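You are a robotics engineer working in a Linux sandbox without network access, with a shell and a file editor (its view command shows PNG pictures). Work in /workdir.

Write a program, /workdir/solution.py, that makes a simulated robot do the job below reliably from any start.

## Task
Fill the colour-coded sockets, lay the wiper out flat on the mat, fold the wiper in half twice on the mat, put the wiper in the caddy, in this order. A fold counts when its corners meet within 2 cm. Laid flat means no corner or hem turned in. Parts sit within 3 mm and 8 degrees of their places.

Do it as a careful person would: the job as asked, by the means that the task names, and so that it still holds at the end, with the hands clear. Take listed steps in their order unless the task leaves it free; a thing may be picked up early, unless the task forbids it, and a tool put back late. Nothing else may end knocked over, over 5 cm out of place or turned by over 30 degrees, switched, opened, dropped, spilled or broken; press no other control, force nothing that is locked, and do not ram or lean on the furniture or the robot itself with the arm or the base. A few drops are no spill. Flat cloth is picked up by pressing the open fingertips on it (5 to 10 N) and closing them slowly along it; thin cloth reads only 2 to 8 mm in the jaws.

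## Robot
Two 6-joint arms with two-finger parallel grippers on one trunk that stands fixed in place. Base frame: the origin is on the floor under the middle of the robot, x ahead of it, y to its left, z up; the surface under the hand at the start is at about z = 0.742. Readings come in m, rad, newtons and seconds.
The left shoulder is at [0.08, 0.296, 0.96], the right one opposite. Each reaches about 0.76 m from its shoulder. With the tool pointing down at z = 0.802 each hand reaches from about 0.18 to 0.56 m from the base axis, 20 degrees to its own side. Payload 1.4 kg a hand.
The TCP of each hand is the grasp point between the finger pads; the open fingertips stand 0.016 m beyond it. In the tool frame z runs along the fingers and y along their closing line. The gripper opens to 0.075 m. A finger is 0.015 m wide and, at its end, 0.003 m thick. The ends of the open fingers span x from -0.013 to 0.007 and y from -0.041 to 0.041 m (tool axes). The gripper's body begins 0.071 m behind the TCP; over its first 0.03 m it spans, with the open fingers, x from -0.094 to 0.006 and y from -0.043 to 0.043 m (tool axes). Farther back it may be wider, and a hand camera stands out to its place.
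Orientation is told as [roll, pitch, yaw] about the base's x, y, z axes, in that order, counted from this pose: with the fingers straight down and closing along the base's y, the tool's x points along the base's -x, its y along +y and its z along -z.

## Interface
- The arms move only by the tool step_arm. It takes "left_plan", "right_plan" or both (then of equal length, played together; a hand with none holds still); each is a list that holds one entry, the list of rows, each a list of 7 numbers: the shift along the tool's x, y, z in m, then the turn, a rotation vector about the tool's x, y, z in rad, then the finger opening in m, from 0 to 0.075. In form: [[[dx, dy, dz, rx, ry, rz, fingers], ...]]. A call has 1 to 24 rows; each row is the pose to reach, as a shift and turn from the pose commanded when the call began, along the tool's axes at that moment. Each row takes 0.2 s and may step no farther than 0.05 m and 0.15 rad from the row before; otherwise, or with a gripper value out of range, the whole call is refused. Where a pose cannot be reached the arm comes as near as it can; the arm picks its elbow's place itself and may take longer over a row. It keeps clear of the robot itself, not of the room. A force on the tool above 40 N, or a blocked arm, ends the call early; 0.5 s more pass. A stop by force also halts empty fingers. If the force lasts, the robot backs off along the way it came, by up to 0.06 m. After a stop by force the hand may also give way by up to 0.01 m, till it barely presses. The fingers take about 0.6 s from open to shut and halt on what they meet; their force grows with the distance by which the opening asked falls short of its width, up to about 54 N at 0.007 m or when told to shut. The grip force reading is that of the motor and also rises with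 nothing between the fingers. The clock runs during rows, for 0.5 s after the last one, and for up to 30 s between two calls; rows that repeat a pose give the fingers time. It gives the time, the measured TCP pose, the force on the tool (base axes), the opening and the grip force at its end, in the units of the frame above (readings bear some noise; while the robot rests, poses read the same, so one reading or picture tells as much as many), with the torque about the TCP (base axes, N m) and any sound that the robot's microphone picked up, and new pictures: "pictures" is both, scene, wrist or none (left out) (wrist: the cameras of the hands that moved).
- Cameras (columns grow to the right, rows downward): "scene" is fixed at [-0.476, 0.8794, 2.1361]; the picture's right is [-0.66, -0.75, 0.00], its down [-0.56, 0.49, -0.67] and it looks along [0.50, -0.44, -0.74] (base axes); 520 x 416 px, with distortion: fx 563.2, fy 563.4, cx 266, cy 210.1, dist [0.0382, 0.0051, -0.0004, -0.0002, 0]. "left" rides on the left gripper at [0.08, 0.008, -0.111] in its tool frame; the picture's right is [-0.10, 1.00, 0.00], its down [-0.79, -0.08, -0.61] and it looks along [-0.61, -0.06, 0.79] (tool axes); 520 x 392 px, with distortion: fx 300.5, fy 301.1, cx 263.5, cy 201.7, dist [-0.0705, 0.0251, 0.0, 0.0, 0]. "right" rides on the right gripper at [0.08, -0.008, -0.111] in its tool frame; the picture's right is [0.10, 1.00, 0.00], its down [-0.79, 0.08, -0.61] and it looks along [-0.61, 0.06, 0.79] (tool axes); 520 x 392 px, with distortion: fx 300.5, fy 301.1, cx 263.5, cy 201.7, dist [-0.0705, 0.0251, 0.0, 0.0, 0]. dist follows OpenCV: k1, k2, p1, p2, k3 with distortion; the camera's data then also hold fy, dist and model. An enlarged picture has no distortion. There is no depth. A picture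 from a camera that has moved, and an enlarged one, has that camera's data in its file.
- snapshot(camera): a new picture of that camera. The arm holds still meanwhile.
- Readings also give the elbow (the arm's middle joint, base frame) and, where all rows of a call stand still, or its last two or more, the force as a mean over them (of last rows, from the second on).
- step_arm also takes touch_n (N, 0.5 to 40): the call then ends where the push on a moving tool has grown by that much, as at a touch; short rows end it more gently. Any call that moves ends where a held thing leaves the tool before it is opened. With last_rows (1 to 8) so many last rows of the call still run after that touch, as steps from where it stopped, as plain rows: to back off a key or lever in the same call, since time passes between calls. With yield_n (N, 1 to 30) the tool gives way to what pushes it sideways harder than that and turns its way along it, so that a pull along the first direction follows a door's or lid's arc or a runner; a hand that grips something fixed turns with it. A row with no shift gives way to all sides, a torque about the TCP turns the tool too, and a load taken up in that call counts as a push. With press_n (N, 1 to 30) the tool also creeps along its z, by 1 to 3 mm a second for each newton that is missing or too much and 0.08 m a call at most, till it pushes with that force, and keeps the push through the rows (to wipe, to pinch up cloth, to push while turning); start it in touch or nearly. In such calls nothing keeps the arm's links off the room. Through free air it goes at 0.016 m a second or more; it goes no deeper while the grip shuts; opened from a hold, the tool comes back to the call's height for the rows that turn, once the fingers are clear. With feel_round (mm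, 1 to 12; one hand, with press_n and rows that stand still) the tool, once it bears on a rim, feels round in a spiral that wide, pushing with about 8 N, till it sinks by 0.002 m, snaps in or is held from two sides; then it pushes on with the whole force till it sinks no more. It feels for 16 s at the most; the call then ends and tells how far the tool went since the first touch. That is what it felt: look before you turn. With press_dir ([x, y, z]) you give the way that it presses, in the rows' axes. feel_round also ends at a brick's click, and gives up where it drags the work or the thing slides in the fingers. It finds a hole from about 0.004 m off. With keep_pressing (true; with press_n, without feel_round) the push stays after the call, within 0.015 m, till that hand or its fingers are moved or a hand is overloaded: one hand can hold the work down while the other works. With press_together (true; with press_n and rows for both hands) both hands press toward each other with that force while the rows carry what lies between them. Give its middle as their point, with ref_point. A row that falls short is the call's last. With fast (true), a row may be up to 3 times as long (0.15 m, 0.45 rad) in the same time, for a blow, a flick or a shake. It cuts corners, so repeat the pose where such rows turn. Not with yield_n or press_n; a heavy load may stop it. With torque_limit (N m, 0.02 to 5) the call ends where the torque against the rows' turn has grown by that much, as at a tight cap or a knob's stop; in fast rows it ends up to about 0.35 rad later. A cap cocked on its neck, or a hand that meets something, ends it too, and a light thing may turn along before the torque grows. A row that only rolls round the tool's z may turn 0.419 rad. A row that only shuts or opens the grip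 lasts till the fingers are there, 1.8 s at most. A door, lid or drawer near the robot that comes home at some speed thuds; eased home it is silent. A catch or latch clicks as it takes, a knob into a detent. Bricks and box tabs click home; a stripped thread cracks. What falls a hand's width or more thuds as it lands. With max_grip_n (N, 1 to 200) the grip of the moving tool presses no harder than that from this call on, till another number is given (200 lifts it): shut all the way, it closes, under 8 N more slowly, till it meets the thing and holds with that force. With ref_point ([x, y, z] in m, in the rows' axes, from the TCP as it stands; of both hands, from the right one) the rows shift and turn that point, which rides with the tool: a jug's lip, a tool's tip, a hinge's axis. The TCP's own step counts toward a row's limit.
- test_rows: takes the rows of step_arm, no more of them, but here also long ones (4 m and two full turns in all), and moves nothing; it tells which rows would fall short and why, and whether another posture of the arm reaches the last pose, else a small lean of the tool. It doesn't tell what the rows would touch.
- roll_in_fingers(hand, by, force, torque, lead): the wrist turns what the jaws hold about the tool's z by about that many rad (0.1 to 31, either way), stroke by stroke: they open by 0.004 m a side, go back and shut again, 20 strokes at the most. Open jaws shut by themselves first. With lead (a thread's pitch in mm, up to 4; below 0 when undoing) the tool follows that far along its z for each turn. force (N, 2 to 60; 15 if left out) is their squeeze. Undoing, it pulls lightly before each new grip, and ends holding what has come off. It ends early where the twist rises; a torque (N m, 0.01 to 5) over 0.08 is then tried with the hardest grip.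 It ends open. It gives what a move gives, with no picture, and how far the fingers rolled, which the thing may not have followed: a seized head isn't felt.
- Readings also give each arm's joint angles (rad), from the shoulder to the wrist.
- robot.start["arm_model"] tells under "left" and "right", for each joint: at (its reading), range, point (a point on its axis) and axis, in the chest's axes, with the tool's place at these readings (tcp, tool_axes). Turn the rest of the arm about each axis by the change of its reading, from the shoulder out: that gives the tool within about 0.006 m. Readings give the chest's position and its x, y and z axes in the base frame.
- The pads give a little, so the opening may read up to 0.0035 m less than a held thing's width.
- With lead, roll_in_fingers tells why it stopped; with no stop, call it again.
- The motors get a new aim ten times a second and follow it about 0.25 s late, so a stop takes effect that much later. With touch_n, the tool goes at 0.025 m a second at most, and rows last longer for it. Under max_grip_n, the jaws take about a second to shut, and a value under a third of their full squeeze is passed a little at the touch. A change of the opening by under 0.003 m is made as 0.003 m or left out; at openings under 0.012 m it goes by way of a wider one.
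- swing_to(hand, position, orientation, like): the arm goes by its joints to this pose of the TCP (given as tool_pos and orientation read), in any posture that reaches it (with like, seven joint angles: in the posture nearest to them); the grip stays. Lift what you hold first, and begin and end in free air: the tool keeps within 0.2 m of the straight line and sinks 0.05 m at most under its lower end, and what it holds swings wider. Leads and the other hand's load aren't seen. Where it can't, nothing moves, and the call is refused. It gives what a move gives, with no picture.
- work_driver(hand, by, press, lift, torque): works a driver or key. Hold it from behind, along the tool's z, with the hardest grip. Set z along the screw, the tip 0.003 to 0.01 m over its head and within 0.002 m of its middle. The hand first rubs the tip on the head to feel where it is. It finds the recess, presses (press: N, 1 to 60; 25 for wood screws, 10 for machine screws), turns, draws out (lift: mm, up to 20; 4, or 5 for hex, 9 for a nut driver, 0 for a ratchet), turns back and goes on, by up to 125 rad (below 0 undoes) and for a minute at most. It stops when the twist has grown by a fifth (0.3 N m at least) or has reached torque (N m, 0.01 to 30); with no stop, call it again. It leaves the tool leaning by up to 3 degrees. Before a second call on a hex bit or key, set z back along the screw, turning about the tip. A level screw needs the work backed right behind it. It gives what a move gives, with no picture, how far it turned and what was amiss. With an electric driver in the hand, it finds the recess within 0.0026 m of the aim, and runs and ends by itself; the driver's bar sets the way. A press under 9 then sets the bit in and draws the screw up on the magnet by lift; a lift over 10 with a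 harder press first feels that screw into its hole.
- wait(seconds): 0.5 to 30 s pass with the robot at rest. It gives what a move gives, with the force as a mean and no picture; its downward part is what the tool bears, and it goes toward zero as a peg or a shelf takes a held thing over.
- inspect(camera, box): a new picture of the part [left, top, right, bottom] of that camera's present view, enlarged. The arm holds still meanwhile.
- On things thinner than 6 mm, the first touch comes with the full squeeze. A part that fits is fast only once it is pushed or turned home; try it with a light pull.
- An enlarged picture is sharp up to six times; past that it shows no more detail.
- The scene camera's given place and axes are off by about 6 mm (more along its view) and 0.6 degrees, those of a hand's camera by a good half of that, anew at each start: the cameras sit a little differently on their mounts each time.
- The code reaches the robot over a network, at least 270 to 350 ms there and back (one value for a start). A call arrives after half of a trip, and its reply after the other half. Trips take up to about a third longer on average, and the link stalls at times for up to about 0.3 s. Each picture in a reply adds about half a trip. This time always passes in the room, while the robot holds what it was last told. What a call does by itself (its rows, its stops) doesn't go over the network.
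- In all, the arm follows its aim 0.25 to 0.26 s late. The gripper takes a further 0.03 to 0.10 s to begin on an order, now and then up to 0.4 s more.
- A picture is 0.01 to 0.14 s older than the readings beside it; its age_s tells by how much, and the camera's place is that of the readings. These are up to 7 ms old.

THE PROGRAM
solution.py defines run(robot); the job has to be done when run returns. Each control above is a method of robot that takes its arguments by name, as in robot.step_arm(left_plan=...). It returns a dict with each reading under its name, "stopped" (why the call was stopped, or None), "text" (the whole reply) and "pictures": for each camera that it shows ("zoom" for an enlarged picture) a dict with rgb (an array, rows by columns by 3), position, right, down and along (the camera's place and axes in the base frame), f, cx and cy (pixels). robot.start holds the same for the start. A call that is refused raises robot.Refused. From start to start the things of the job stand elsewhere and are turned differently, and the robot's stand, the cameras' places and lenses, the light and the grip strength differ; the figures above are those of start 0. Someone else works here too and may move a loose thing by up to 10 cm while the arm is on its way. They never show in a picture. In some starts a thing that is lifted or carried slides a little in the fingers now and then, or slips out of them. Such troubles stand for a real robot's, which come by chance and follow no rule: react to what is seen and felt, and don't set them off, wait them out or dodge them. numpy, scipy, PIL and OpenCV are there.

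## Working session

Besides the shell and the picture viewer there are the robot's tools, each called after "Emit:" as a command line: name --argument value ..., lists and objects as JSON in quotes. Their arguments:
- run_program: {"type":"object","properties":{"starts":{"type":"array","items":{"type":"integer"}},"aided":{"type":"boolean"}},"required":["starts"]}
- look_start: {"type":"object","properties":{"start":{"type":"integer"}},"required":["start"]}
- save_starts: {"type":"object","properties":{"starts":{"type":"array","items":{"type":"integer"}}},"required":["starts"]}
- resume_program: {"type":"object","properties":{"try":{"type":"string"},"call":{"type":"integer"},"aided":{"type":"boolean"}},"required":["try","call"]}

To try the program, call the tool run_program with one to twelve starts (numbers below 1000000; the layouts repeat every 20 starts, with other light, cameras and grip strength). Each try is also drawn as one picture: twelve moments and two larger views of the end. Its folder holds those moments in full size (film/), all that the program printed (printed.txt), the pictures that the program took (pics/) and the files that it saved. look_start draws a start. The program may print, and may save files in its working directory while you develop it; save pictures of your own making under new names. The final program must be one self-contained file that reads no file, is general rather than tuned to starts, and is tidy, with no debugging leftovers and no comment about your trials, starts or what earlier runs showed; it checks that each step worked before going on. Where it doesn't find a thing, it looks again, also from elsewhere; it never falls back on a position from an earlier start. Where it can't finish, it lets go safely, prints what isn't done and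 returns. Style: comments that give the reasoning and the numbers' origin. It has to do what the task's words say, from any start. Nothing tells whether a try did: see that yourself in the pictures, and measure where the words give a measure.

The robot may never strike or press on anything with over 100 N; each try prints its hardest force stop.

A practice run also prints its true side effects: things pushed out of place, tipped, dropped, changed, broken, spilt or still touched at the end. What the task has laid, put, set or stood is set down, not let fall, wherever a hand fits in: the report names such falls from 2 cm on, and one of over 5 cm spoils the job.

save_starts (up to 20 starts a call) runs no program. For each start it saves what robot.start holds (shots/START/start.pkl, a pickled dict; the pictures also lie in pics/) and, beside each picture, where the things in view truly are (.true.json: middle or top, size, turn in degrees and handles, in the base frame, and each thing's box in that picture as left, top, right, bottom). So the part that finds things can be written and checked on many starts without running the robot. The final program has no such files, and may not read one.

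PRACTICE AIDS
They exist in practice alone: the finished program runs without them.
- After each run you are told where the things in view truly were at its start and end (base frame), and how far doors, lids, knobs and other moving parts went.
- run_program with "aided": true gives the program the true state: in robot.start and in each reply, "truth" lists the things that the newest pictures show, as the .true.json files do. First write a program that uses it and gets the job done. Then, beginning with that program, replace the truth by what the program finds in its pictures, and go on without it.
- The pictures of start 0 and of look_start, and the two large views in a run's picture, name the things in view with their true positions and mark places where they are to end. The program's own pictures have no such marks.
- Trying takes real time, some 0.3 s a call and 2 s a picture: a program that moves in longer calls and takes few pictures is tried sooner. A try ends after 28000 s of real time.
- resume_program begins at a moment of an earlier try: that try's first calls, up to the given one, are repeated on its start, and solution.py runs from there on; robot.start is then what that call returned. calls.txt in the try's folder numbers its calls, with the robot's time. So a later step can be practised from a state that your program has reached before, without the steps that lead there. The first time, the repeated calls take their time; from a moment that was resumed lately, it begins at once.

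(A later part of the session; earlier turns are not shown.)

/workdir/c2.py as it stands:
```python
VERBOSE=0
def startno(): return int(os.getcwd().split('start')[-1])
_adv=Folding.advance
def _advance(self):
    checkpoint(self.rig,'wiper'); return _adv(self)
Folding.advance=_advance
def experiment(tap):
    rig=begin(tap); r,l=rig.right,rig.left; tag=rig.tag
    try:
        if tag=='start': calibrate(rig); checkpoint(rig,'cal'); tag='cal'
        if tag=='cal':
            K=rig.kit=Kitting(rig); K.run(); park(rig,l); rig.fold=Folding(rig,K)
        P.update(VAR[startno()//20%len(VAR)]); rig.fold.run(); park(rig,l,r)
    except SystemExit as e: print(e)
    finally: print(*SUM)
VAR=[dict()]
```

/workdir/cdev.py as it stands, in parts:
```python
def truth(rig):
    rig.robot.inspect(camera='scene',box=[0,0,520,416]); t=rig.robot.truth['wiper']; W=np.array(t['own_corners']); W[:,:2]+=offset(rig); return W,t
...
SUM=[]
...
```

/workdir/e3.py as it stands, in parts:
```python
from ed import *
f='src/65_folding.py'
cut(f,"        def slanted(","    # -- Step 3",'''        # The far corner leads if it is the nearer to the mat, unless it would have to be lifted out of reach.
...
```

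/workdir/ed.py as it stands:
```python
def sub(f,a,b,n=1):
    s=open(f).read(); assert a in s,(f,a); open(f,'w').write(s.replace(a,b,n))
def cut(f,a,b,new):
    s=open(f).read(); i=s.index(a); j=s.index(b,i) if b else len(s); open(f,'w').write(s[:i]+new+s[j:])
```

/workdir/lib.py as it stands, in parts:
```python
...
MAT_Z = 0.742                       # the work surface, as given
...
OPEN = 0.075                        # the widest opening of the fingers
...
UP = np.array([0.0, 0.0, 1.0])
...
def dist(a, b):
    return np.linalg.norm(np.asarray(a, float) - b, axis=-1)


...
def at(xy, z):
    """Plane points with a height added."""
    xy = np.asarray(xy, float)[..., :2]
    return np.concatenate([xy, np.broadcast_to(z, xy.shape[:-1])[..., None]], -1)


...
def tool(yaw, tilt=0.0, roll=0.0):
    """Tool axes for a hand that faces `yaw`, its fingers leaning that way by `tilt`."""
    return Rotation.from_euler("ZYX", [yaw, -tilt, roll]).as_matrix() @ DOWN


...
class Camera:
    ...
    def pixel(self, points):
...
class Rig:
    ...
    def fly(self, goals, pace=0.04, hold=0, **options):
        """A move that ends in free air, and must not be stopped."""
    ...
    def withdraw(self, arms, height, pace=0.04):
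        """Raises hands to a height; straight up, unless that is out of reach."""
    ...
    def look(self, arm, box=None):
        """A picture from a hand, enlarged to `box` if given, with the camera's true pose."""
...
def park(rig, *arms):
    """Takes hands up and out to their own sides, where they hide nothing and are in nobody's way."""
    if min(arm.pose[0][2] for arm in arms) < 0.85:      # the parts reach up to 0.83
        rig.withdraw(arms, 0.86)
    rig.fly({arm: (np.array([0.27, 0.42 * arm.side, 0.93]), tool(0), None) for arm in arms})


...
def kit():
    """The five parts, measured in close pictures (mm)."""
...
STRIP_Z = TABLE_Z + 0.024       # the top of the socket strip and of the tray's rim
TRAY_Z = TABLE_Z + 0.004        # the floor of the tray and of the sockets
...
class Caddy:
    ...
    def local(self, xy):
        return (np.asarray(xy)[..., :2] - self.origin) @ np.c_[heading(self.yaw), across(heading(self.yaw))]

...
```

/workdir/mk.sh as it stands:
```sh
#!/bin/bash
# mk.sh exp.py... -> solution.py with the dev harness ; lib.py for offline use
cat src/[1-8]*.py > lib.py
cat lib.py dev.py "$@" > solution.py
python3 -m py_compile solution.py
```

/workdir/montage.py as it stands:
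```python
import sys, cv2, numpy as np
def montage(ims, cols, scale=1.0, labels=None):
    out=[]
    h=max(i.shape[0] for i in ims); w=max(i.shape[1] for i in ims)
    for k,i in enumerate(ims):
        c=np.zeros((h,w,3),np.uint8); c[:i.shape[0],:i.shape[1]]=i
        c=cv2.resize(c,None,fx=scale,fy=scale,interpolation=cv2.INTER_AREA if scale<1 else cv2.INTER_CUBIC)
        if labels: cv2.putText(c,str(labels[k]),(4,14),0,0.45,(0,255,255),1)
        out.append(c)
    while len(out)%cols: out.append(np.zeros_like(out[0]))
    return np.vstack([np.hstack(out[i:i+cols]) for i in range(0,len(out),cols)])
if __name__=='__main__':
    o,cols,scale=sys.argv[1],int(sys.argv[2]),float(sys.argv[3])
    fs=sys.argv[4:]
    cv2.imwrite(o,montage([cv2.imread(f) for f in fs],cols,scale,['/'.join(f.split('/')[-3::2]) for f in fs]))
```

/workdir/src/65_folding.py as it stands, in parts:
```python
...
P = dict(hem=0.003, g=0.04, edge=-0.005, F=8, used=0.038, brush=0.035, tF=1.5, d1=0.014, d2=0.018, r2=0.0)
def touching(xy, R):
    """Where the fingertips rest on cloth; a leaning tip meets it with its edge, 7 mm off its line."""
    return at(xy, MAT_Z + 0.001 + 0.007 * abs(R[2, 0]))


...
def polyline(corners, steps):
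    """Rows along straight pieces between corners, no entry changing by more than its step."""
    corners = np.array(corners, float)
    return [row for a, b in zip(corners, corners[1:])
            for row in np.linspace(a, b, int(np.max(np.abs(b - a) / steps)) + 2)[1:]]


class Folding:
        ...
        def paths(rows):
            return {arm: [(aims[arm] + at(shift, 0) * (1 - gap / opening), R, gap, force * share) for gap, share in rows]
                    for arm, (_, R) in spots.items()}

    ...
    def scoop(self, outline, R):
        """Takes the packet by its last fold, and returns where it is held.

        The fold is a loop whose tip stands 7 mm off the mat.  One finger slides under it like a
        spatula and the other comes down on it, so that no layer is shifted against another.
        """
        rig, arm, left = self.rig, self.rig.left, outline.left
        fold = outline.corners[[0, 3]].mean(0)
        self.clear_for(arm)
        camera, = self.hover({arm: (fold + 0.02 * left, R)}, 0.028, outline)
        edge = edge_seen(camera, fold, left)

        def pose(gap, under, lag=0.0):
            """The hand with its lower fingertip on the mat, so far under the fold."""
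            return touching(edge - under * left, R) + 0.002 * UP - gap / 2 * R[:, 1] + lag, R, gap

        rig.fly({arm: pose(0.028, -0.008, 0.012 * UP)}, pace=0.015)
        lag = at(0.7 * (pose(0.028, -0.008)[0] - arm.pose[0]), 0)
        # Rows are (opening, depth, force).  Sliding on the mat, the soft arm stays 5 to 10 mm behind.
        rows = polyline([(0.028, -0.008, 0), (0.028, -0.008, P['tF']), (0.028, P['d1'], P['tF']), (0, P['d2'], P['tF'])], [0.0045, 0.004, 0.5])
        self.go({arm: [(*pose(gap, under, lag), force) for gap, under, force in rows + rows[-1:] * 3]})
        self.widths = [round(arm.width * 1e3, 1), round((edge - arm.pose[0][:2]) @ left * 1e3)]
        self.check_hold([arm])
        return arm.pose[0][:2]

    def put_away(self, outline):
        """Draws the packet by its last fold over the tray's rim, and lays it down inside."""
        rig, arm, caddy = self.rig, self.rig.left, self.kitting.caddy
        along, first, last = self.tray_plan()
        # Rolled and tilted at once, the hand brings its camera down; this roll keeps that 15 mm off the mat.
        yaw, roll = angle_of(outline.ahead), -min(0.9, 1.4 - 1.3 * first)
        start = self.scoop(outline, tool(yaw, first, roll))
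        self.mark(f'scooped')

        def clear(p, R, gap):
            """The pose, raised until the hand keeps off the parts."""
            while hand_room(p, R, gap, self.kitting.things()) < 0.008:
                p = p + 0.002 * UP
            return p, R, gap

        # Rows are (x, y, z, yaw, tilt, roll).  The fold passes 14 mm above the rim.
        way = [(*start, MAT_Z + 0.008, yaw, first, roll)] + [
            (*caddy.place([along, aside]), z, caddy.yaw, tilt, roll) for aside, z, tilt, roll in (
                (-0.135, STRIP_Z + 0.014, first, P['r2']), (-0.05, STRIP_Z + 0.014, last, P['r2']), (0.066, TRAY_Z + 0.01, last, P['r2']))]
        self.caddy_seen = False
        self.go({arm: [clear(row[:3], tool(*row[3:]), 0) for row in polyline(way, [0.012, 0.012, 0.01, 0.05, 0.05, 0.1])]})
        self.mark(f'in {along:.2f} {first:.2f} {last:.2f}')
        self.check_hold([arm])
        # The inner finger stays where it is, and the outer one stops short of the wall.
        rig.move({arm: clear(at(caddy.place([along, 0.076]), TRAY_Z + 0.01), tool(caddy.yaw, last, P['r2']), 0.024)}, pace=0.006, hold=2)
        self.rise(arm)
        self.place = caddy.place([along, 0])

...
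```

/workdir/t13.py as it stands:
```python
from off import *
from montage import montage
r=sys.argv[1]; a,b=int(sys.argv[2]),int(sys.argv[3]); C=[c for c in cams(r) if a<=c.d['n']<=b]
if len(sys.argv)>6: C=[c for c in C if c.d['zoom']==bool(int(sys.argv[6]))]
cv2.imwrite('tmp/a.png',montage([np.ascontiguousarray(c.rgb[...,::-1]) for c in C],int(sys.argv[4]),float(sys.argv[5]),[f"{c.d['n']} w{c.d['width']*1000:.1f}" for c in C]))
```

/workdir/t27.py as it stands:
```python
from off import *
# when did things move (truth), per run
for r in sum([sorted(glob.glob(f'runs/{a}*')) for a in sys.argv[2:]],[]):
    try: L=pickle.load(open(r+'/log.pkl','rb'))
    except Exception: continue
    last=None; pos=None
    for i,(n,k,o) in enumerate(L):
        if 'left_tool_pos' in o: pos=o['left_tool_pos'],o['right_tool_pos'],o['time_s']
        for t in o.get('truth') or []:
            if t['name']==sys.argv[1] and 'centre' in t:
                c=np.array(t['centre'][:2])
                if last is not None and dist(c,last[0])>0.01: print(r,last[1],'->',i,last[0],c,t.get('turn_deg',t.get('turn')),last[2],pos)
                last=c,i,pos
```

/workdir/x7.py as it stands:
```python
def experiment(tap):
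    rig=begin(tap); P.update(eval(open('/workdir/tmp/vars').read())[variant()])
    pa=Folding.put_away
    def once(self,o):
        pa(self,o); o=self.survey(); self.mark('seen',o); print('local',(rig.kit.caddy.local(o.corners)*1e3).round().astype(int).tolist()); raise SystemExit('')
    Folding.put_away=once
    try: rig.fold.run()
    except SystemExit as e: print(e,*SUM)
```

View /workdir/runs/112_start11/film.png

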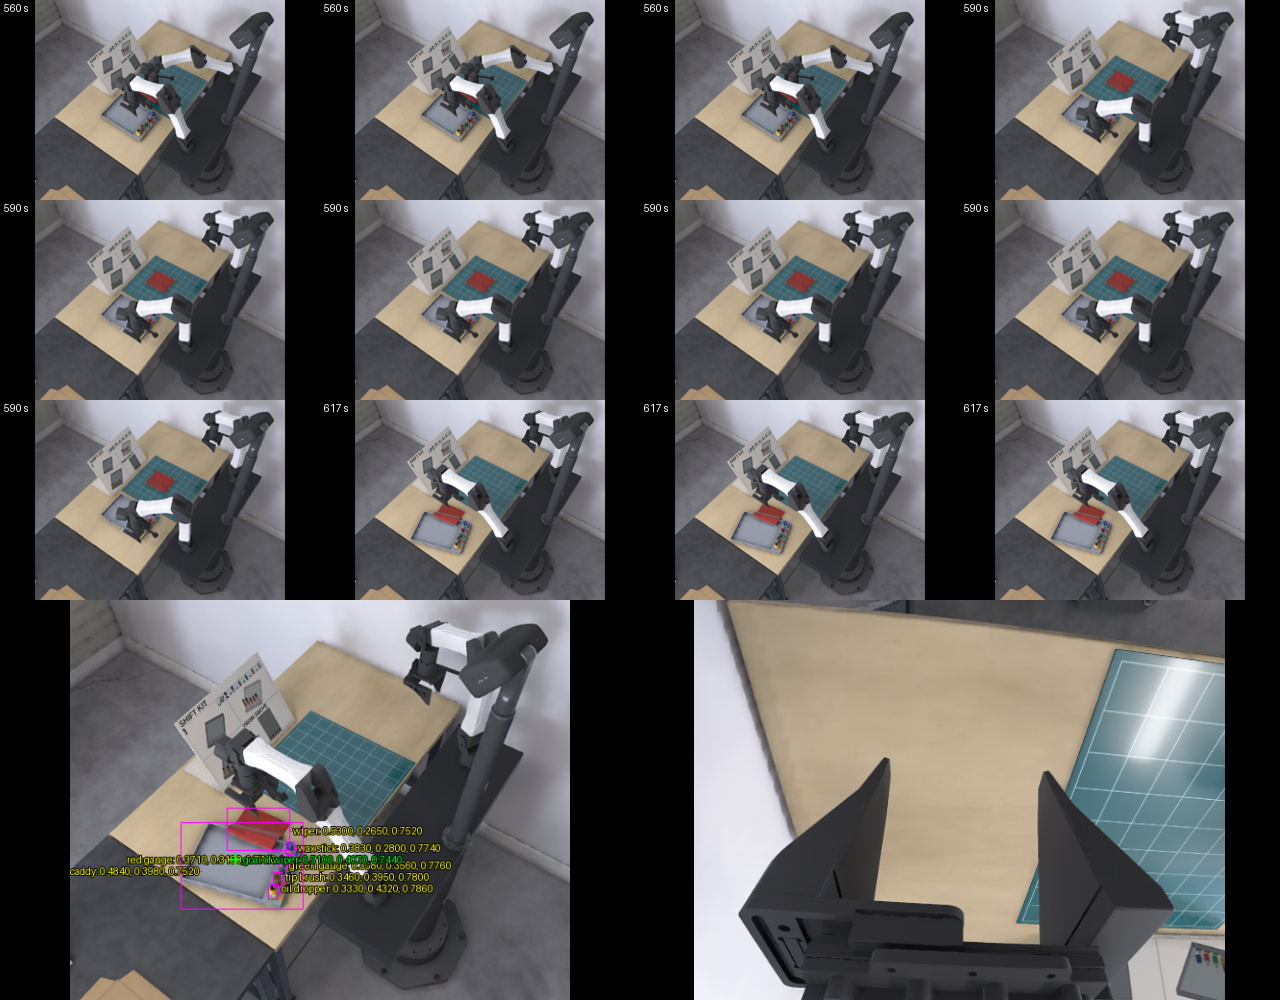

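```bash
cd /workdir && python3 - <<'EOF'
from ed import *
f='src/65_folding.py'
sub(f,"(-0.135, STRIP_Z + 0.014, first, P['r2']), (-0.05, STRIP_Z + 0.014, last, P['r2']),","(-0.135, STRIP_Z + P['up'], first, P['r2']), (-0.05, STRIP_Z + P['up'], last, P['r2']),")
sub(f,"r2=0.0)","r2=0.0, up=0.03)")
EOF
cat >> cdev.py <<'EOF'
_pa=Folding.put_away
def _put(self,o):
    c0=np.array(self.rig.robot.truth['caddy']['centre'][:2])
    try: _pa(self,o)
    finally: truth(self.rig); SUM.append(f"cad{dist(c0,self.rig.robot.truth['caddy']['centre'][:2])*1e3:.0f}")
Folding.put_away=_put
EOF
python3 - <<'EOF'
from ed import *
sub('/workdir/x7.py',"    Folding.put_away=once\n","""    Folding.put_away=once
    if P.get('side'):
        go=Folding.go
        def go2(self,paths):
            arm=rig.left
            if arm in paths and len(paths[arm][0])==3:
                rows=paths[arm]; k=[i for i,r in enumerate(rows) if rig.kit.caddy.local(r[0][:2])[1]>-.14][0]
                go(self,{arm:rows[:k]}); c=arm.pose[0]
                rig.fly({rig.right:(at(c[:2]-[.17,.17],.9),tool(.7,.2),OPEN)})
                rig.fly({rig.right:(at(c[:2]-[.12,.075],MAT_Z+.03),tool(.45,.8),OPEN)},hold=2)
                cam=rig.look(rig.right); u,v=cam.pixel(c-[0,.02,.01]); rig.look(rig.right,[u-80,v-60,u+80,v+60]); rig.withdraw([rig.right],.9); park(rig,rig.right)
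                go(self,{arm:rows[k:]})
            else: go(self,paths)
        Folding.go=go2
""")
EOF
echo "[dict(side=1),dict(r2=-.3)]" > tmp/vars; echo 0 > tmp/variant; ./mk.sh cdev.py x7.py
```

```text
(no output)
```

Emit:
resume_program --try "103_start11" --call 351 --aided true

```text
start 11: the program ran to its end; ended at 629 s after 38 calls; force stops 0; side effects: none; picture: runs/113_start11/film.png
truly, at the start (base frame, m): oil dropper middle [0.296, 0.458, 0.782], turned 135.0 degrees; tip brush middle [0.296, 0.29, 0.776], turned 40.0 degrees; green gauge middle [0.285, 0.353, 0.773], turned -71.0 degrees; red gauge middle [0.377, 0.485, 0.773], turned -61.0 degrees; wax stick middle [0.456, 0.438, 0.771], turned -56.0 degrees; wiper middle [0.389, -0.453, 0.741], its own corners [[0.229, -0.315, 0.742], [0.217, -0.582, 0.74], [0.554, -0.597, 0.741], [0.561, -0.319, 0.741]], 99% lying open; mat top [0.47, -0.07, 0.742], turned -90.0 degrees; caddy top [0.538, 0.275, 0.744], turned -90.0 degrees; caddy middle [0.51, 0.275, 0.752], turned -90.0 degrees
truly, at the end (base frame, m): oil dropper middle [0.377, 0.355, 0.786], turned 163.0 degrees; tip brush middle [0.379, 0.314, 0.78], turned 67.0 degrees; green gauge middle [0.378, 0.275, 0.776], turned -85.0 degrees; red gauge middle [0.378, 0.234, 0.776], turned -31.0 degrees; wax stick middle [0.378, 0.194, 0.774], turned -61.0 degrees; wiper middle [0.514, 0.286, 0.748], its own corners [[0.589, 0.22, 0.757], [0.592, 0.219, 0.745], [0.594, 0.218, 0.747], [0.59, 0.216, 0.754]], 26% lying open; mat top [0.47, -0.07, 0.742], turned -90.0 degrees; caddy top [0.538, 0.275, 0.744], turned -90.0 degrees; caddy middle [0.51, 0.275, 0.752], turned -90.0 degrees
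variant 0
356 seen t568 [[595,-35,13],[598,-36,1],[600,-39,3],[596,-41,10]] top15 w75.0,75.0 | size[169 138] flaw5 [5 4 3 3] err[5 4 4 1] uns0 folds2
368 seen t586 [[598,-140,13],[601,-141,1],[603,-144,3],[600,-146,10]] top15 w75.0,75.0 | size[169 138] flaw3 [3 3 3 3] err[5 4 2 2] uns0 folds2
374 scooped t601 [[596,-141,13],[601,-142,1],[603,-145,2],[598,-147,11]] top19 w4.6,75.0
383 in 0.14 0.00 0.00 t621 [[586,222,15],[589,221,3],[591,220,5],[587,218,12]] top38 w4.4,75.0
389 seen t628 [[586,222,15],[589,221,3],[591,220,5],[587,218,12]] top22 w75.0,75.0 | size[168 138] flaw4 [3 5 1 2] err[8 6 5 5] uns0 folds2
local [[55, 83], [47, -52], [215, -61], [223, 80]]
 P12(3,2,2|5,-2,9|-1,-3,12) P12 [4.6,19] in 0.14 0.00 0.00 cad0 P12
```

Emit:
resume_program --try "103_start11" --call 351 --aided true

```text
start 11: the program ran to its end; ended at 649 s after 50 calls; force stops 1, the hardest at 40 N; side effects: none; picture: runs/114_start11/film.png
truly, at the start (base frame, m): oil dropper middle [0.296, 0.458, 0.782], turned 135.0 degrees; tip brush middle [0.296, 0.29, 0.776], turned 40.0 degrees; green gauge middle [0.285, 0.353, 0.773], turned -71.0 degrees; red gauge middle [0.377, 0.485, 0.773], turned -61.0 degrees; wax stick middle [0.456, 0.438, 0.771], turned -56.0 degrees; wiper middle [0.389, -0.453, 0.741], its own corners [[0.229, -0.315, 0.742], [0.217, -0.582, 0.74], [0.554, -0.597, 0.741], [0.561, -0.319, 0.741]], 99% lying open; mat top [0.47, -0.07, 0.742], turned -90.0 degrees; caddy top [0.538, 0.275, 0.744], turned -90.0 degrees; caddy middle [0.51, 0.275, 0.752], turned -90.0 degrees
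truly, at the end (base frame, m): oil dropper middle [0.377, 0.355, 0.786], turned 163.0 degrees; tip brush middle [0.379, 0.314, 0.78], turned 67.0 degrees; green gauge middle [0.378, 0.275, 0.776], turned -85.0 degrees; red gauge middle [0.378, 0.234, 0.776], turned -31.0 degrees; wax stick middle [0.378, 0.194, 0.774], turned -61.0 degrees; wiper middle [0.515, 0.283, 0.748], its own corners [[0.592, 0.217, 0.757], [0.593, 0.216, 0.745], [0.595, 0.214, 0.747], [0.592, 0.213, 0.754]], 26% lying open; mat top [0.47, -0.07, 0.742], turned -90.0 degrees; caddy top [0.538, 0.275, 0.744], turned -90.0 degrees; caddy middle [0.51, 0.275, 0.752], turned -90.0 degrees
variant 1
356 seen t568 [[595,-35,13],[598,-36,1],[600,-39,3],[596,-41,10]] top15 w75.0,75.0 | size[169 138] flaw4 [3 4 2 1] err[5 4 3 2] uns0 folds2
368 seen t585 [[598,-140,13],[602,-140,1],[603,-143,3],[600,-145,10]] top15 w75.0,75.0 | size[169 138] flaw3 [3 5 3 3] err[5 4 2 2] uns0 folds2
trying again: a move with the wiper was cut short: stopped in row 12 (left hand): the force on the tool passed its limit at 40 N (the readings are from after the stop); the commanded pose is now the measured one
386 seen t617 [[598,-139,13],[602,-140,1],[603,-143,3],[600,-145,10]] top16 w39.6,75.0 | size[169 138] flaw4 [4 4 3 2] err[4 2 2 3] uns0 folds2
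392 scooped t632 [[598,-139,12],[602,-140,1],[603,-143,3],[600,-145,10]] top20 w4.6,75.0
395 in 0.14 0.00 0.00 t641 [[589,219,15],[590,218,3],[592,216,5],[589,215,12]] top37 w3.9,75.0
401 seen t648 [[589,219,15],[590,218,3],[592,216,5],[589,215,12]] top17 w74.7,75.0 | size[169 140] flaw4 [3 3 1 4] err[7 6 4 4] uns0 folds2
local [[53, 82], [49, -56], [216, -63], [225, 79]]
 P12(3,2,2|5,-2,9|-1,-3,12) P13 cad0 P13 [4.6,18] in 0.14 0.00 0.00 cad0 P12
```

```bash
cd /workdir && python3 - <<'EOF'
import pickle,numpy as np
for r in ('113','114'):
  L=pickle.load(open(f'runs/{r}_start11/log.pkl','rb'))
  for i,(n,k,o) in list(enumerate(L))[19:24]:
    if 'left_tool_pos' in o: print(r,i,n,len(k.get('left_plan',[[]])[0]),o['left_tool_pos'],o['left_orientation'],o['left_ft_force'],o['left_torque'],o['left_finger_gap'],o['time_s'])
EOF
python3 t13.py 113_start11 374 383 2 1.1
```

```text
113 19 step_arm 14 [0.5158, 0.016, 0.8143] [-0.899, -0.058, 0.018] [3.7, -0.5, -1.0] [-0.01, 0.02, -0.03] 0.0283 593.7
113 21 step_arm 3 [0.5127, -0.0107, 0.7812] [-0.908, -0.05, 0.016] [2.4, -0.6, -0.3] [-0.02, -0.01, -0.02] 0.0283 595.7
113 22 step_arm 20 [0.5164, -0.0296, 0.7602] [-0.909, -0.058, 0.021] [0.2, -0.5, 2.9] [0.0, 0.02, -0.02] 0.0046 600.7
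114 19 step_arm 14 [0.5151, 0.0175, 0.8119] [-0.902, -0.056, 0.025] [2.8, -0.4, -0.7] [0.0, 0.02, -0.02] 0.0283 593.6
114 21 step_arm 3 [0.5123, -0.0101, 0.781] [-0.907, -0.049, 0.021] [-2.0, 0.1, 0.8] [-0.01, -0.01, 0.01] 0.0283 595.6
114 22 step_arm 20 [0.5183, -0.0227, 0.767] [-0.89, -0.042, 0.037] [-2.0, 1.1, -0.2] [-0.02, -0.04, 0.01] 0.0244 598.8
```

View /workdir/tmp/a.png

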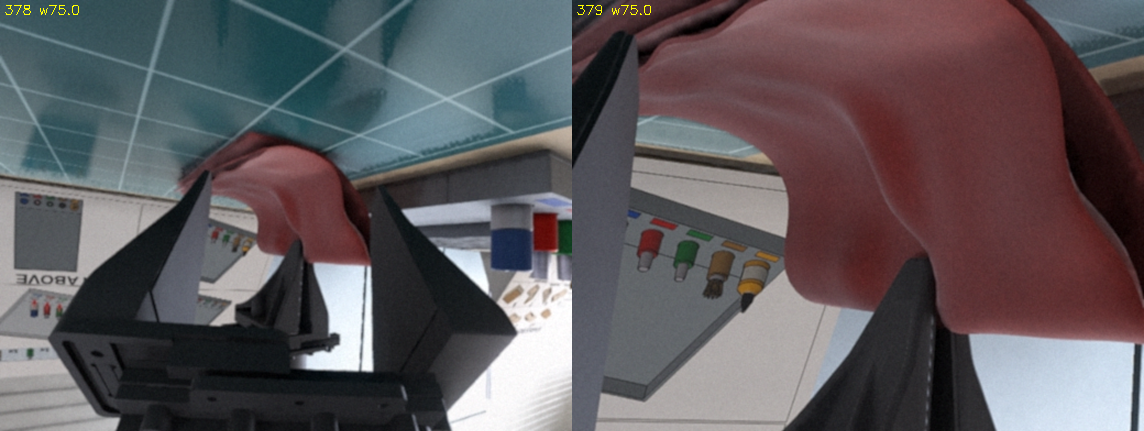

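```bash
cd /workdir && python3 - <<'EOF'
from ed import *
f='src/65_folding.py'
cut(f,"        def pose(gap, under, lag=0.0):","        self.widths = [round(arm.width * 1e3, 1), round((edge",'''        def pose(gap, under, lag=0.0):
            """The hand with its lower fingertip so far under the fold, 1.5 mm off the mat: in touch it would dig in."""
            return touching(edge - under * left, R) + P['sz'] * UP - gap / 2 * R[:, 1] + lag, R, gap

        lag = np.zeros(3)
        for height in (0.008, 0.001):
            rig.fly({arm: pose(0.028, -0.01, lag + height * UP)}, pace=0.012)
            lag += 0.7 * (pose(0.028, -0.01, height * UP)[0] - arm.pose[0])
        rows = polyline([(0.028, -0.01), (0.028, P['d1']), (0, P['d2'])], [0.0045, 0.004])
        if P.get('probe'):
            for gap, under in rows:
                self.go({arm: [pose(gap, under, lag)]}); print(((arm.pose[0]-pose(gap,under)[0])*1e3).round(1), end='')
        else:
            self.go({arm: [pose(gap, under, lag) for gap, under in rows + rows[-1:] * 3]})
''')
sub(f,"tF=1.5, d1=0.014, d2=0.018, r2=0.0, up=0.03","sz=0.003, d1=0.01, d2=0.016, r2=0.0, up=0.032")
EOF
echo "[dict(probe=1),{},{}]" > tmp/vars; echo 0 > tmp/variant; ./mk.sh cdev.py x7.py
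```

```text
(no output)
```

Emit:
resume_program --try "103_start11" --call 351 --aided true

```text
start 11: the program ran to its end; ended at 633 s after 46 calls; force stops 0; side effects: none; picture: runs/115_start11/film.png
truly, at the start (base frame, m): oil dropper middle [0.296, 0.458, 0.782], turned 135.0 degrees; tip brush middle [0.296, 0.29, 0.776], turned 40.0 degrees; green gauge middle [0.285, 0.353, 0.773], turned -71.0 degrees; red gauge middle [0.377, 0.485, 0.773], turned -61.0 degrees; wax stick middle [0.456, 0.438, 0.771], turned -56.0 degrees; wiper middle [0.389, -0.453, 0.741], its own corners [[0.229, -0.315, 0.742], [0.217, -0.582, 0.74], [0.554, -0.597, 0.741], [0.561, -0.319, 0.741]], 99% lying open; mat top [0.47, -0.07, 0.742], turned -90.0 degrees; caddy top [0.538, 0.275, 0.744], turned -90.0 degrees; caddy middle [0.51, 0.275, 0.752], turned -90.0 degrees
truly, at the end (base frame, m): oil dropper middle [0.377, 0.355, 0.786], turned 163.0 degrees; tip brush middle [0.379, 0.314, 0.78], turned 67.0 degrees; green gauge middle [0.378, 0.275, 0.776], turned -85.0 degrees; red gauge middle [0.378, 0.234, 0.776], turned -31.0 degrees; wax stick middle [0.378, 0.194, 0.774], turned -61.0 degrees; wiper middle [0.514, 0.284, 0.748], its own corners [[0.591, 0.219, 0.757], [0.591, 0.216, 0.745], [0.593, 0.216, 0.747], [0.591, 0.216, 0.754]], 26% lying open; mat top [0.47, -0.07, 0.742], turned -90.0 degrees; caddy top [0.538, 0.275, 0.744], turned -90.0 degrees; caddy middle [0.51, 0.275, 0.752], turned -90.0 degrees
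variant 0
356 seen t568 [[595,-35,13],[598,-36,1],[600,-39,3],[596,-41,10]] top15 w75.0,75.0 | size[169 138] flaw5 [3 4 3 2] err[5 3 3 2] uns0 folds2
369 seen t588 [[598,-139,13],[601,-140,1],[603,-143,3],[599,-145,10]] top15 w75.0,75.0 | size[169 138] flaw4 [3 4 4 4] err[5 3 2 2] uns0 folds2
[ 1.6 -0.1  1. ][ 1.2 -0.6  1. ][ 2.4 -0.8  2.1][ 3.1 -0.6  2.3][ 1.9 -1.   1.9][ 1.5 -0.5  1.6][ 2.9 -0.7  3.5][ 2.4 -0.2  2.6][ 3.2 -1.7  4.1][ 2.5 -1.3  2.7][ 2.3 -1.2  2.7][ 2.2 -1.7  3.4][ 1.9 -2.   3.8]388 scooped t616 [[597,-142,13],[601,-142,1],[602,-145,3],[599,-147,10]] top18 w5.7,75.0
391 in 0.14 0.00 0.00 t625 [[587,220,15],[588,218,3],[590,218,5],[588,218,12]] top34 w3.5,75.0
397 seen t632 [[588,221,15],[588,218,3],[590,218,5],[588,218,12]] top17 w75.0,75.0 | size[169 138] flaw4 [4 3 2 4] err[6 4 3 4] uns0 folds2
local [[52, 83], [48, -55], [216, -60], [223, 78]]
 P12(3,2,2|5,-2,9|-1,-3,12) P12 [5.7,18] in 0.14 0.00 0.00 cad0 P12(-0,2,2|0,0,9|-3,-0,12)
```

Emit:
resume_program --try "103_start19" --call 343 --aided true

```text
start 19: the program ran to its end; ended at 597 s after 31 calls; force stops 0; side effects: none; picture: runs/116_start19/film.png
truly, at the start (base frame, m): oil dropper middle [0.256, 0.283, 0.782], turned -114.0 degrees; tip brush middle [0.244, 0.187, 0.776], turned -59.0 degrees; green gauge middle [0.305, 0.443, 0.773], turned 87.0 degrees; red gauge middle [0.252, 0.375, 0.773], turned 92.0 degrees; wax stick middle [0.228, 0.452, 0.771], turned 92.0 degrees; wiper middle [0.401, -0.454, 0.741], its own corners [[0.279, -0.281, 0.742], [0.203, -0.537, 0.742], [0.527, -0.633, 0.741], [0.601, -0.365, 0.741]], 99% lying open; mat top [0.42, -0.07, 0.742], turned -90.0 degrees; caddy top [0.488, 0.275, 0.744], turned -90.0 degrees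; caddy middle [0.46, 0.275, 0.752], turned -90.0 degrees
truly, at the end (base frame, m): oil dropper middle [0.327, 0.354, 0.786], turned -84.0 degrees; tip brush middle [0.327, 0.315, 0.78], turned -29.0 degrees; green gauge middle [0.327, 0.275, 0.776], turned 107.0 degrees; red gauge middle [0.328, 0.234, 0.776], turned 130.0 degrees; wax stick middle [0.328, 0.194, 0.774], turned 87.0 degrees; wiper middle [0.477, 0.281, 0.748], its own corners [[0.557, 0.221, 0.76], [0.551, 0.213, 0.745], [0.554, 0.212, 0.747], [0.556, 0.214, 0.755]], 26% lying open; mat top [0.42, -0.07, 0.742], turned -90.0 degrees; caddy top [0.488, 0.275, 0.744], turned -90.0 degrees; caddy middle [0.46, 0.275, 0.752], turned -90.0 degrees
truly, parts that move: spares box lid flap turns from 90 (shut) to 0 (open) degrees: 0 at the start, 0 to 0 on the way, 0 at the end
variant 1
348 seen t550 [[558,-29,18],[554,-40,1],[557,-42,3],[557,-41,12]] top18 w75.1,74.7 | size[170 138] flaw13 [4 6 4 3] err[15  5  2  3] uns0 folds2
358 seen t565 [[562,-129,18],[558,-140,1],[561,-142,3],[562,-141,12]] top18 w75.1,74.7 | size[171 139] flaw8 [5 4 6 3] err[14  7  3  3] uns3 folds2
365 scooped t580 [[562,-132,17],[558,-142,1],[561,-143,3],[562,-143,12]] top19 w4.1,74.7
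368 in 0.15 0.00 0.00 t589 [[554,218,18],[549,211,3],[552,211,5],[553,213,13]] top34 w3.3,74.7
374 seen t595 [[555,220,18],[549,212,3],[552,211,5],[554,213,13]] top18 w74.4,74.7 | size[171 139] flaw3 [5 5 4 4] err[10  8  5  4] uns0 folds2
local [[64, 78], [60, -61], [232, -64], [233, 75]]
 P21(2,3,2|1,3,11|-11,4,17) P21 [4.1,18] in 0.15 0.00 0.00 cad0 P18(1,3,2|-1,5,10|-8,6,15)
```

```bash
cd /workdir && python3 - <<'EOF'
from ed import *
f='src/65_folding.py'
sub(f,"sz=0.003","sz=0.002"); sub(f,"(0.066, TRAY_Z","(0.058, TRAY_Z"); sub(f,"[along, 0.076]","[along, 0.068]")
EOF
./mk.sh cdev.py c2.py; grep -v CP runs/103_start18/trace.txt | tail -8 | cut -c1-200; grep CP runs/103_start18/trace.txt | tail -3; cat runs/103_start13/printed.txt | cut -c1-200; for n in "green gauge" "red gauge" "tip brush" caddy; do python3 t27.py "$n" 103_start13 | cut -c18-90; echo; done
```

```text
276 seen t454 [[346,68,1],[621,38,1],[623,39,3],[347,74,2]] top8 w40.0,75.0 | size[168 277] flaw4 [3 3 4 3] err[6 3 1 1] uns0 folds1
292 seen t477 [[342,60,1],[618,43,1],[620,44,3],[342,67,2]] top8 w40.0,75.0 | size[167 276] flaw4 [3 2 5 3] err[6 3 0 2] uns0 folds1
300 pinched t493 [[373,51,2],[610,46,1],[611,48,3],[373,58,6]] top20 w3.7,3.7
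304 mid[[613.0, 43.0], [600.0, -117.0]] t497 [[465,47,81],[611,45,1],[612,47,3],[465,53,85]] top99 w3.7,3.7
306 down t502 [[572,37,14],[612,46,1],[616,47,2],[571,44,18]] top32 w3.7,3.7
309 brushed t506 [[593,47,19],[607,51,1],[612,53,2],[641,43,14]] top23 w44.6,45.0
315 seen t517 [[593,47,19],[607,51,1],[612,53,2],[641,43,14]] top23 w44.6,75.0 | size[167 152] flaw6 [3 6 3 7] err[53 39 34  7] uns0 folds2
328 seen t542 [[642,-66,20],[647,-77,1],[649,-81,2],[642,-111,14]] top23 w44.6,75.0 | size[168 156] flaw16 [ 6 15  9  7] err[48 37 33  5] uns0 foldsNone
CP wiper 284
CP wiper 311
CP wiper 324
trying again: the red gauge is no longer where it was
trying again: the green gauge slipped from the fingers
trying again: the green gauge slipped from the fingers
trying again: the fingers didn't close on the green gauge
trying again: the green gauge is out of reach
trying again: the green gauge is out of reach
trying again: the tip brush has shifted too far in the fingers
trying again: the tip brush is no longer where it was
trying again: the tip brush has shifted too far in the fingers
trying again: the tip brush is no longer where it was
trying again: the tip brush is no longer where it was
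trying again: a move was cut short: a row fell short
trying again: the fingers didn't close on the green gauge
trying again: a move was cut short: a row fell short

Traceback (most recent call last):
  File "solution.py", line 2069, in run
    try: experiment(tap)
         ~~~~~~~~~~^^^^^
  File "solution.py", line 2111, in experiment
    K=rig.kit=Kitting(rig); K.run(); park(rig,l); rig.fold=Folding(rig,K)
                            ~~~~~^^
  File "solution.py", line 1396, in run
    raise Unfinished("not in their sockets: " + ", ".join(part.name for part in left))
<run_path>.Unfinished: not in their sockets: green gauge, tip brush
136 -> 137 [0.259 0.267] [0.309 0.234] None ([0.2551, 0.2638, 0.7838], [0
137 -> 138 [0.309 0.234] [0.272 0.206] None ([0.3139, 0.226, 0.8228], [0.
161 -> 162 [0.277 0.208] [0.244 0.278] None ([0.2726, 0.2062, 0.7592], [0
162 -> 163 [0.244 0.278] [0.249 0.269] None ([0.2737, 0.2059, 0.8143], [0
183 -> 184 [0.249 0.269] [0.234 0.212] None ([0.2537, 0.2532, 0.8639], [0
415 -> 416 [0.229 0.211] [ 0.26  -0.013] None ([0.228, 0.2056, 0.7785], [
416 -> 417 [ 0.26  -0.013] [ 0.271 -0.094] None ([0.2529, -0.0164, 0.8463

117 -> 118 [0.194 0.119] [0.356 0.183] None ([0.185, 0.1131, 0.7873], [0.
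119 -> 120 [0.356 0.183] [0.341 0.186] None ([0.3533, 0.1774, 0.8258], [0
120 -> 121 [0.341 0.186] [0.328 0.185] None ([0.3391, 0.1802, 0.8235], [0
136 -> 137 [0.328 0.184] [0.348 0.181] None ([0.2551, 0.2638, 0.7838], [0

158 -> 159 [0.267 0.164] [0.28  0.122] None ([0.2721, 0.205, 0.8036], [0.
247 -> 248 [0.279 0.123] [ 0.332 -0.033] None ([0.2687, 0.1369, 0.7721], 
248 -> 249 [ 0.332 -0.033] [ 0.332 -0.009] None ([0.3148, -0.0246, 0.7798
261 -> 262 [ 0.333 -0.009] [ 0.321 -0.022] None ([0.305, -0.0291, 0.8026]
274 -> 275 [ 0.321 -0.024] [0.358 0.204] None ([0.3221, -0.0265, 0.7932],
275 -> 276 [0.358 0.204] [0.371 0.26 ] None ([0.3612, 0.2041, 0.8678], [0
277 -> 278 [0.371 0.26 ] [0.329 0.049] None ([0.3736, 0.2607, 0.8279], [0
278 -> 279 [0.329 0.049] [ 0.318 -0.021] None ([0.3291, 0.0456, 0.807], [
325 -> 326 [ 0.318 -0.023] [0.36  0.212] None ([0.3197, -0.0248, 0.7901],
326 -> 327 [0.36  0.212] [0.369 0.259] None ([0.3641, 0.2114, 0.8638], [0
328 -> 329 [0.369 0.259] [0.329 0.049] None ([0.3725, 0.2594, 0.8221], [0
329 -> 330 [0.329 0.049] [ 0.317 -0.022] None ([0.3299, 0.0452, 0.8022], 

136 -> 137 [0.46  0.225] [0.481 0.221] None ([0.2551, 0.2638, 0.7838], [0
```

```bash
cd /workdir && python3 - <<'EOF'
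import pickle,numpy as np
L=pickle.load(open('runs/103_start13/log.pkl','rb'))
for i,(n,k,o) in list(enumerate(L))[130:215]:
    if 'left_tool_pos' in o and n=='step_arm':
        t={t['name']:t for t in o.get('truth') or []}
        print(i,len(k.get('left_plan',[[]])[0]),np.round(o['left_tool_pos'],3),np.round(o['left_orientation'],1),round(o['left_finger_gap']*1e3),(o['stopped'] or '')[:40],*[np.round(t[n]['centre'],3) for n in ('green gauge',) if n in t and 135<i<200])
EOF
python3 t13.py 103_start13 130 215 5 0.5
```

```text
131 6 [0.258 0.262 0.868] [-0.   0.   0.4] 40 
133 3 [0.257 0.261 0.833] [-0.  -0.   0.4] 40 
134 2 [0.256 0.263 0.806] [-0.  -0.   0.4] 40 
135 2 [0.256 0.263 0.785] [-0.  -0.   0.4] 40 
136 3 [0.255 0.264 0.784] [-0.   0.   0.4] 19  [0.259 0.267 0.772]
137 13 [0.314 0.226 0.823] [0.1 0.1 0.8] 9  [0.309 0.234 0.783]
138 3 [0.347 0.221 0.82 ] [-0.   0.   0.8] 16  [0.272 0.206 0.75 ]
139 3 [0.345 0.221 0.863] [-0.   0.   0.8] 16  [0.276 0.207 0.75 ]
141 8 [0.202 0.296 0.966] [-0. -0.  0.] 75  [0.276 0.207 0.75 ]
143 5 [0.309 0.366 0.964] [-0. -0.  0.] 75  [0.276 0.207 0.75 ]
145 4 [0.391 0.298 0.957] [-0. -0.  0.] 75  [0.276 0.207 0.75 ]
147 9 [0.297 0.143 0.966] [-0.  -0.  -0.9] 75  [0.276 0.207 0.75 ]
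149 6 [0.217 0.194 0.956] [-0.  -0.  -1.5] 75  [0.276 0.207 0.75 ]
151 23 [0.24  0.458 0.955] [-0.  -0.   1.1] 75  [0.276 0.207 0.75 ]
153 6 [0.372 0.45  0.956] [-0.  -0.   0.6] 75  [0.276 0.207 0.75 ]
156 16 [0.272 0.205 0.866] [-0.  -0.  -1.1] 36  [0.276 0.207 0.75 ]
158 5 [0.272 0.205 0.804] [-0.  -0.  -1.2] 36  [0.276 0.207 0.75 ]
159 2 [0.272 0.206 0.78 ] [-0.  -0.  -1.2] 36  [0.276 0.207 0.75 ]
160 2 [0.272 0.206 0.76 ] [-0.  -0.  -1.2] 36  [0.276 0.207 0.75 ]
161 3 [0.273 0.206 0.759] [-0.  -0.  -1.2] 19  [0.277 0.208 0.75 ]
162 10 [0.274 0.206 0.814] [-0.  -0.  -1.2] 0 stopped in row 8 (left hand): the held t [0.244 0.278 0.755]
163 3 [0.273 0.206 0.863] [-0.  -0.  -1.2] 0  [0.249 0.269 0.75 ]
166 12 [0.2   0.296 0.962] [-0. -0.  0.] 75  [0.249 0.269 0.75 ]
168 5 [0.313 0.369 0.966] [-0. -0.  0.] 75  [0.249 0.269 0.75 ]
170 4 [0.391 0.295 0.956] [-0. -0.  0.] 75  [0.249 0.269 0.75 ]
172 9 [0.297 0.144 0.967] [-0.  -0.  -0.9] 75  [0.249 0.269 0.75 ]
174 6 [0.216 0.196 0.958] [-0.  -0.  -1.5] 75  [0.249 0.269 0.75 ]
176 23 [0.241 0.461 0.957] [-0.  -0.   1.1] 75  [0.249 0.269 0.75 ]
178 6 [0.37  0.449 0.958] [-0.  -0.   0.6] 75  [0.249 0.269 0.75 ]
182 16 [0.254 0.253 0.864] [-0.  -0.  -1.1] 36  [0.249 0.269 0.75 ]
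184 5 [0.254 0.251 0.804] [-0.  -0.  -1.1] 36  [0.234 0.212 0.75 ]
185 2 [0.253 0.25  0.779] [-0.  -0.  -1.1] 36  [0.234 0.211 0.75 ]
186 2 [0.254 0.25  0.758] [-0.  -0.  -1.1] 36  [0.233 0.211 0.75 ]
187 3 [0.253 0.25  0.758] [-0.  -0.  -1.1] 0  [0.233 0.211 0.75 ]
188 6 [0.252 0.252 0.862] [-0.  -0.  -1.1] 0  [0.233 0.211 0.75 ]
190 11 [0.201 0.295 0.965] [-0. -0.  0.] 75  [0.233 0.211 0.75 ]
192 5 [0.308 0.365 0.969] [-0. -0.  0.] 75  [0.233 0.211 0.75 ]
194 4 [0.391 0.297 0.956] [-0. -0.  0.] 75  [0.233 0.211 0.75 ]
196 9 [0.297 0.145 0.963] [-0.  -0.  -0.9] 75  [0.233 0.211 0.75 ]
198 6 [0.217 0.196 0.955] [-0.  -0.  -1.5] 75  [0.233 0.211 0.75 ]
200 23 [0.243 0.46  0.955] [-0.  -0.   1.1] 75 
202 6 [0.373 0.452 0.958] [-0.  -0.   0.6] 75 
206 3 [0.373 0.452 0.958] [-0.  -0.   0.6] 75 
208 7 [0.204 0.297 0.968] [-0. -0.  0.] 75 
210 5 [0.31  0.368 0.967] [-0. -0.  0.] 75 
212 4 [0.39  0.298 0.955] [-0. -0.  0.] 75 
214 9 [0.297 0.146 0.965] [-0.  -0.  -0.9] 75 
```

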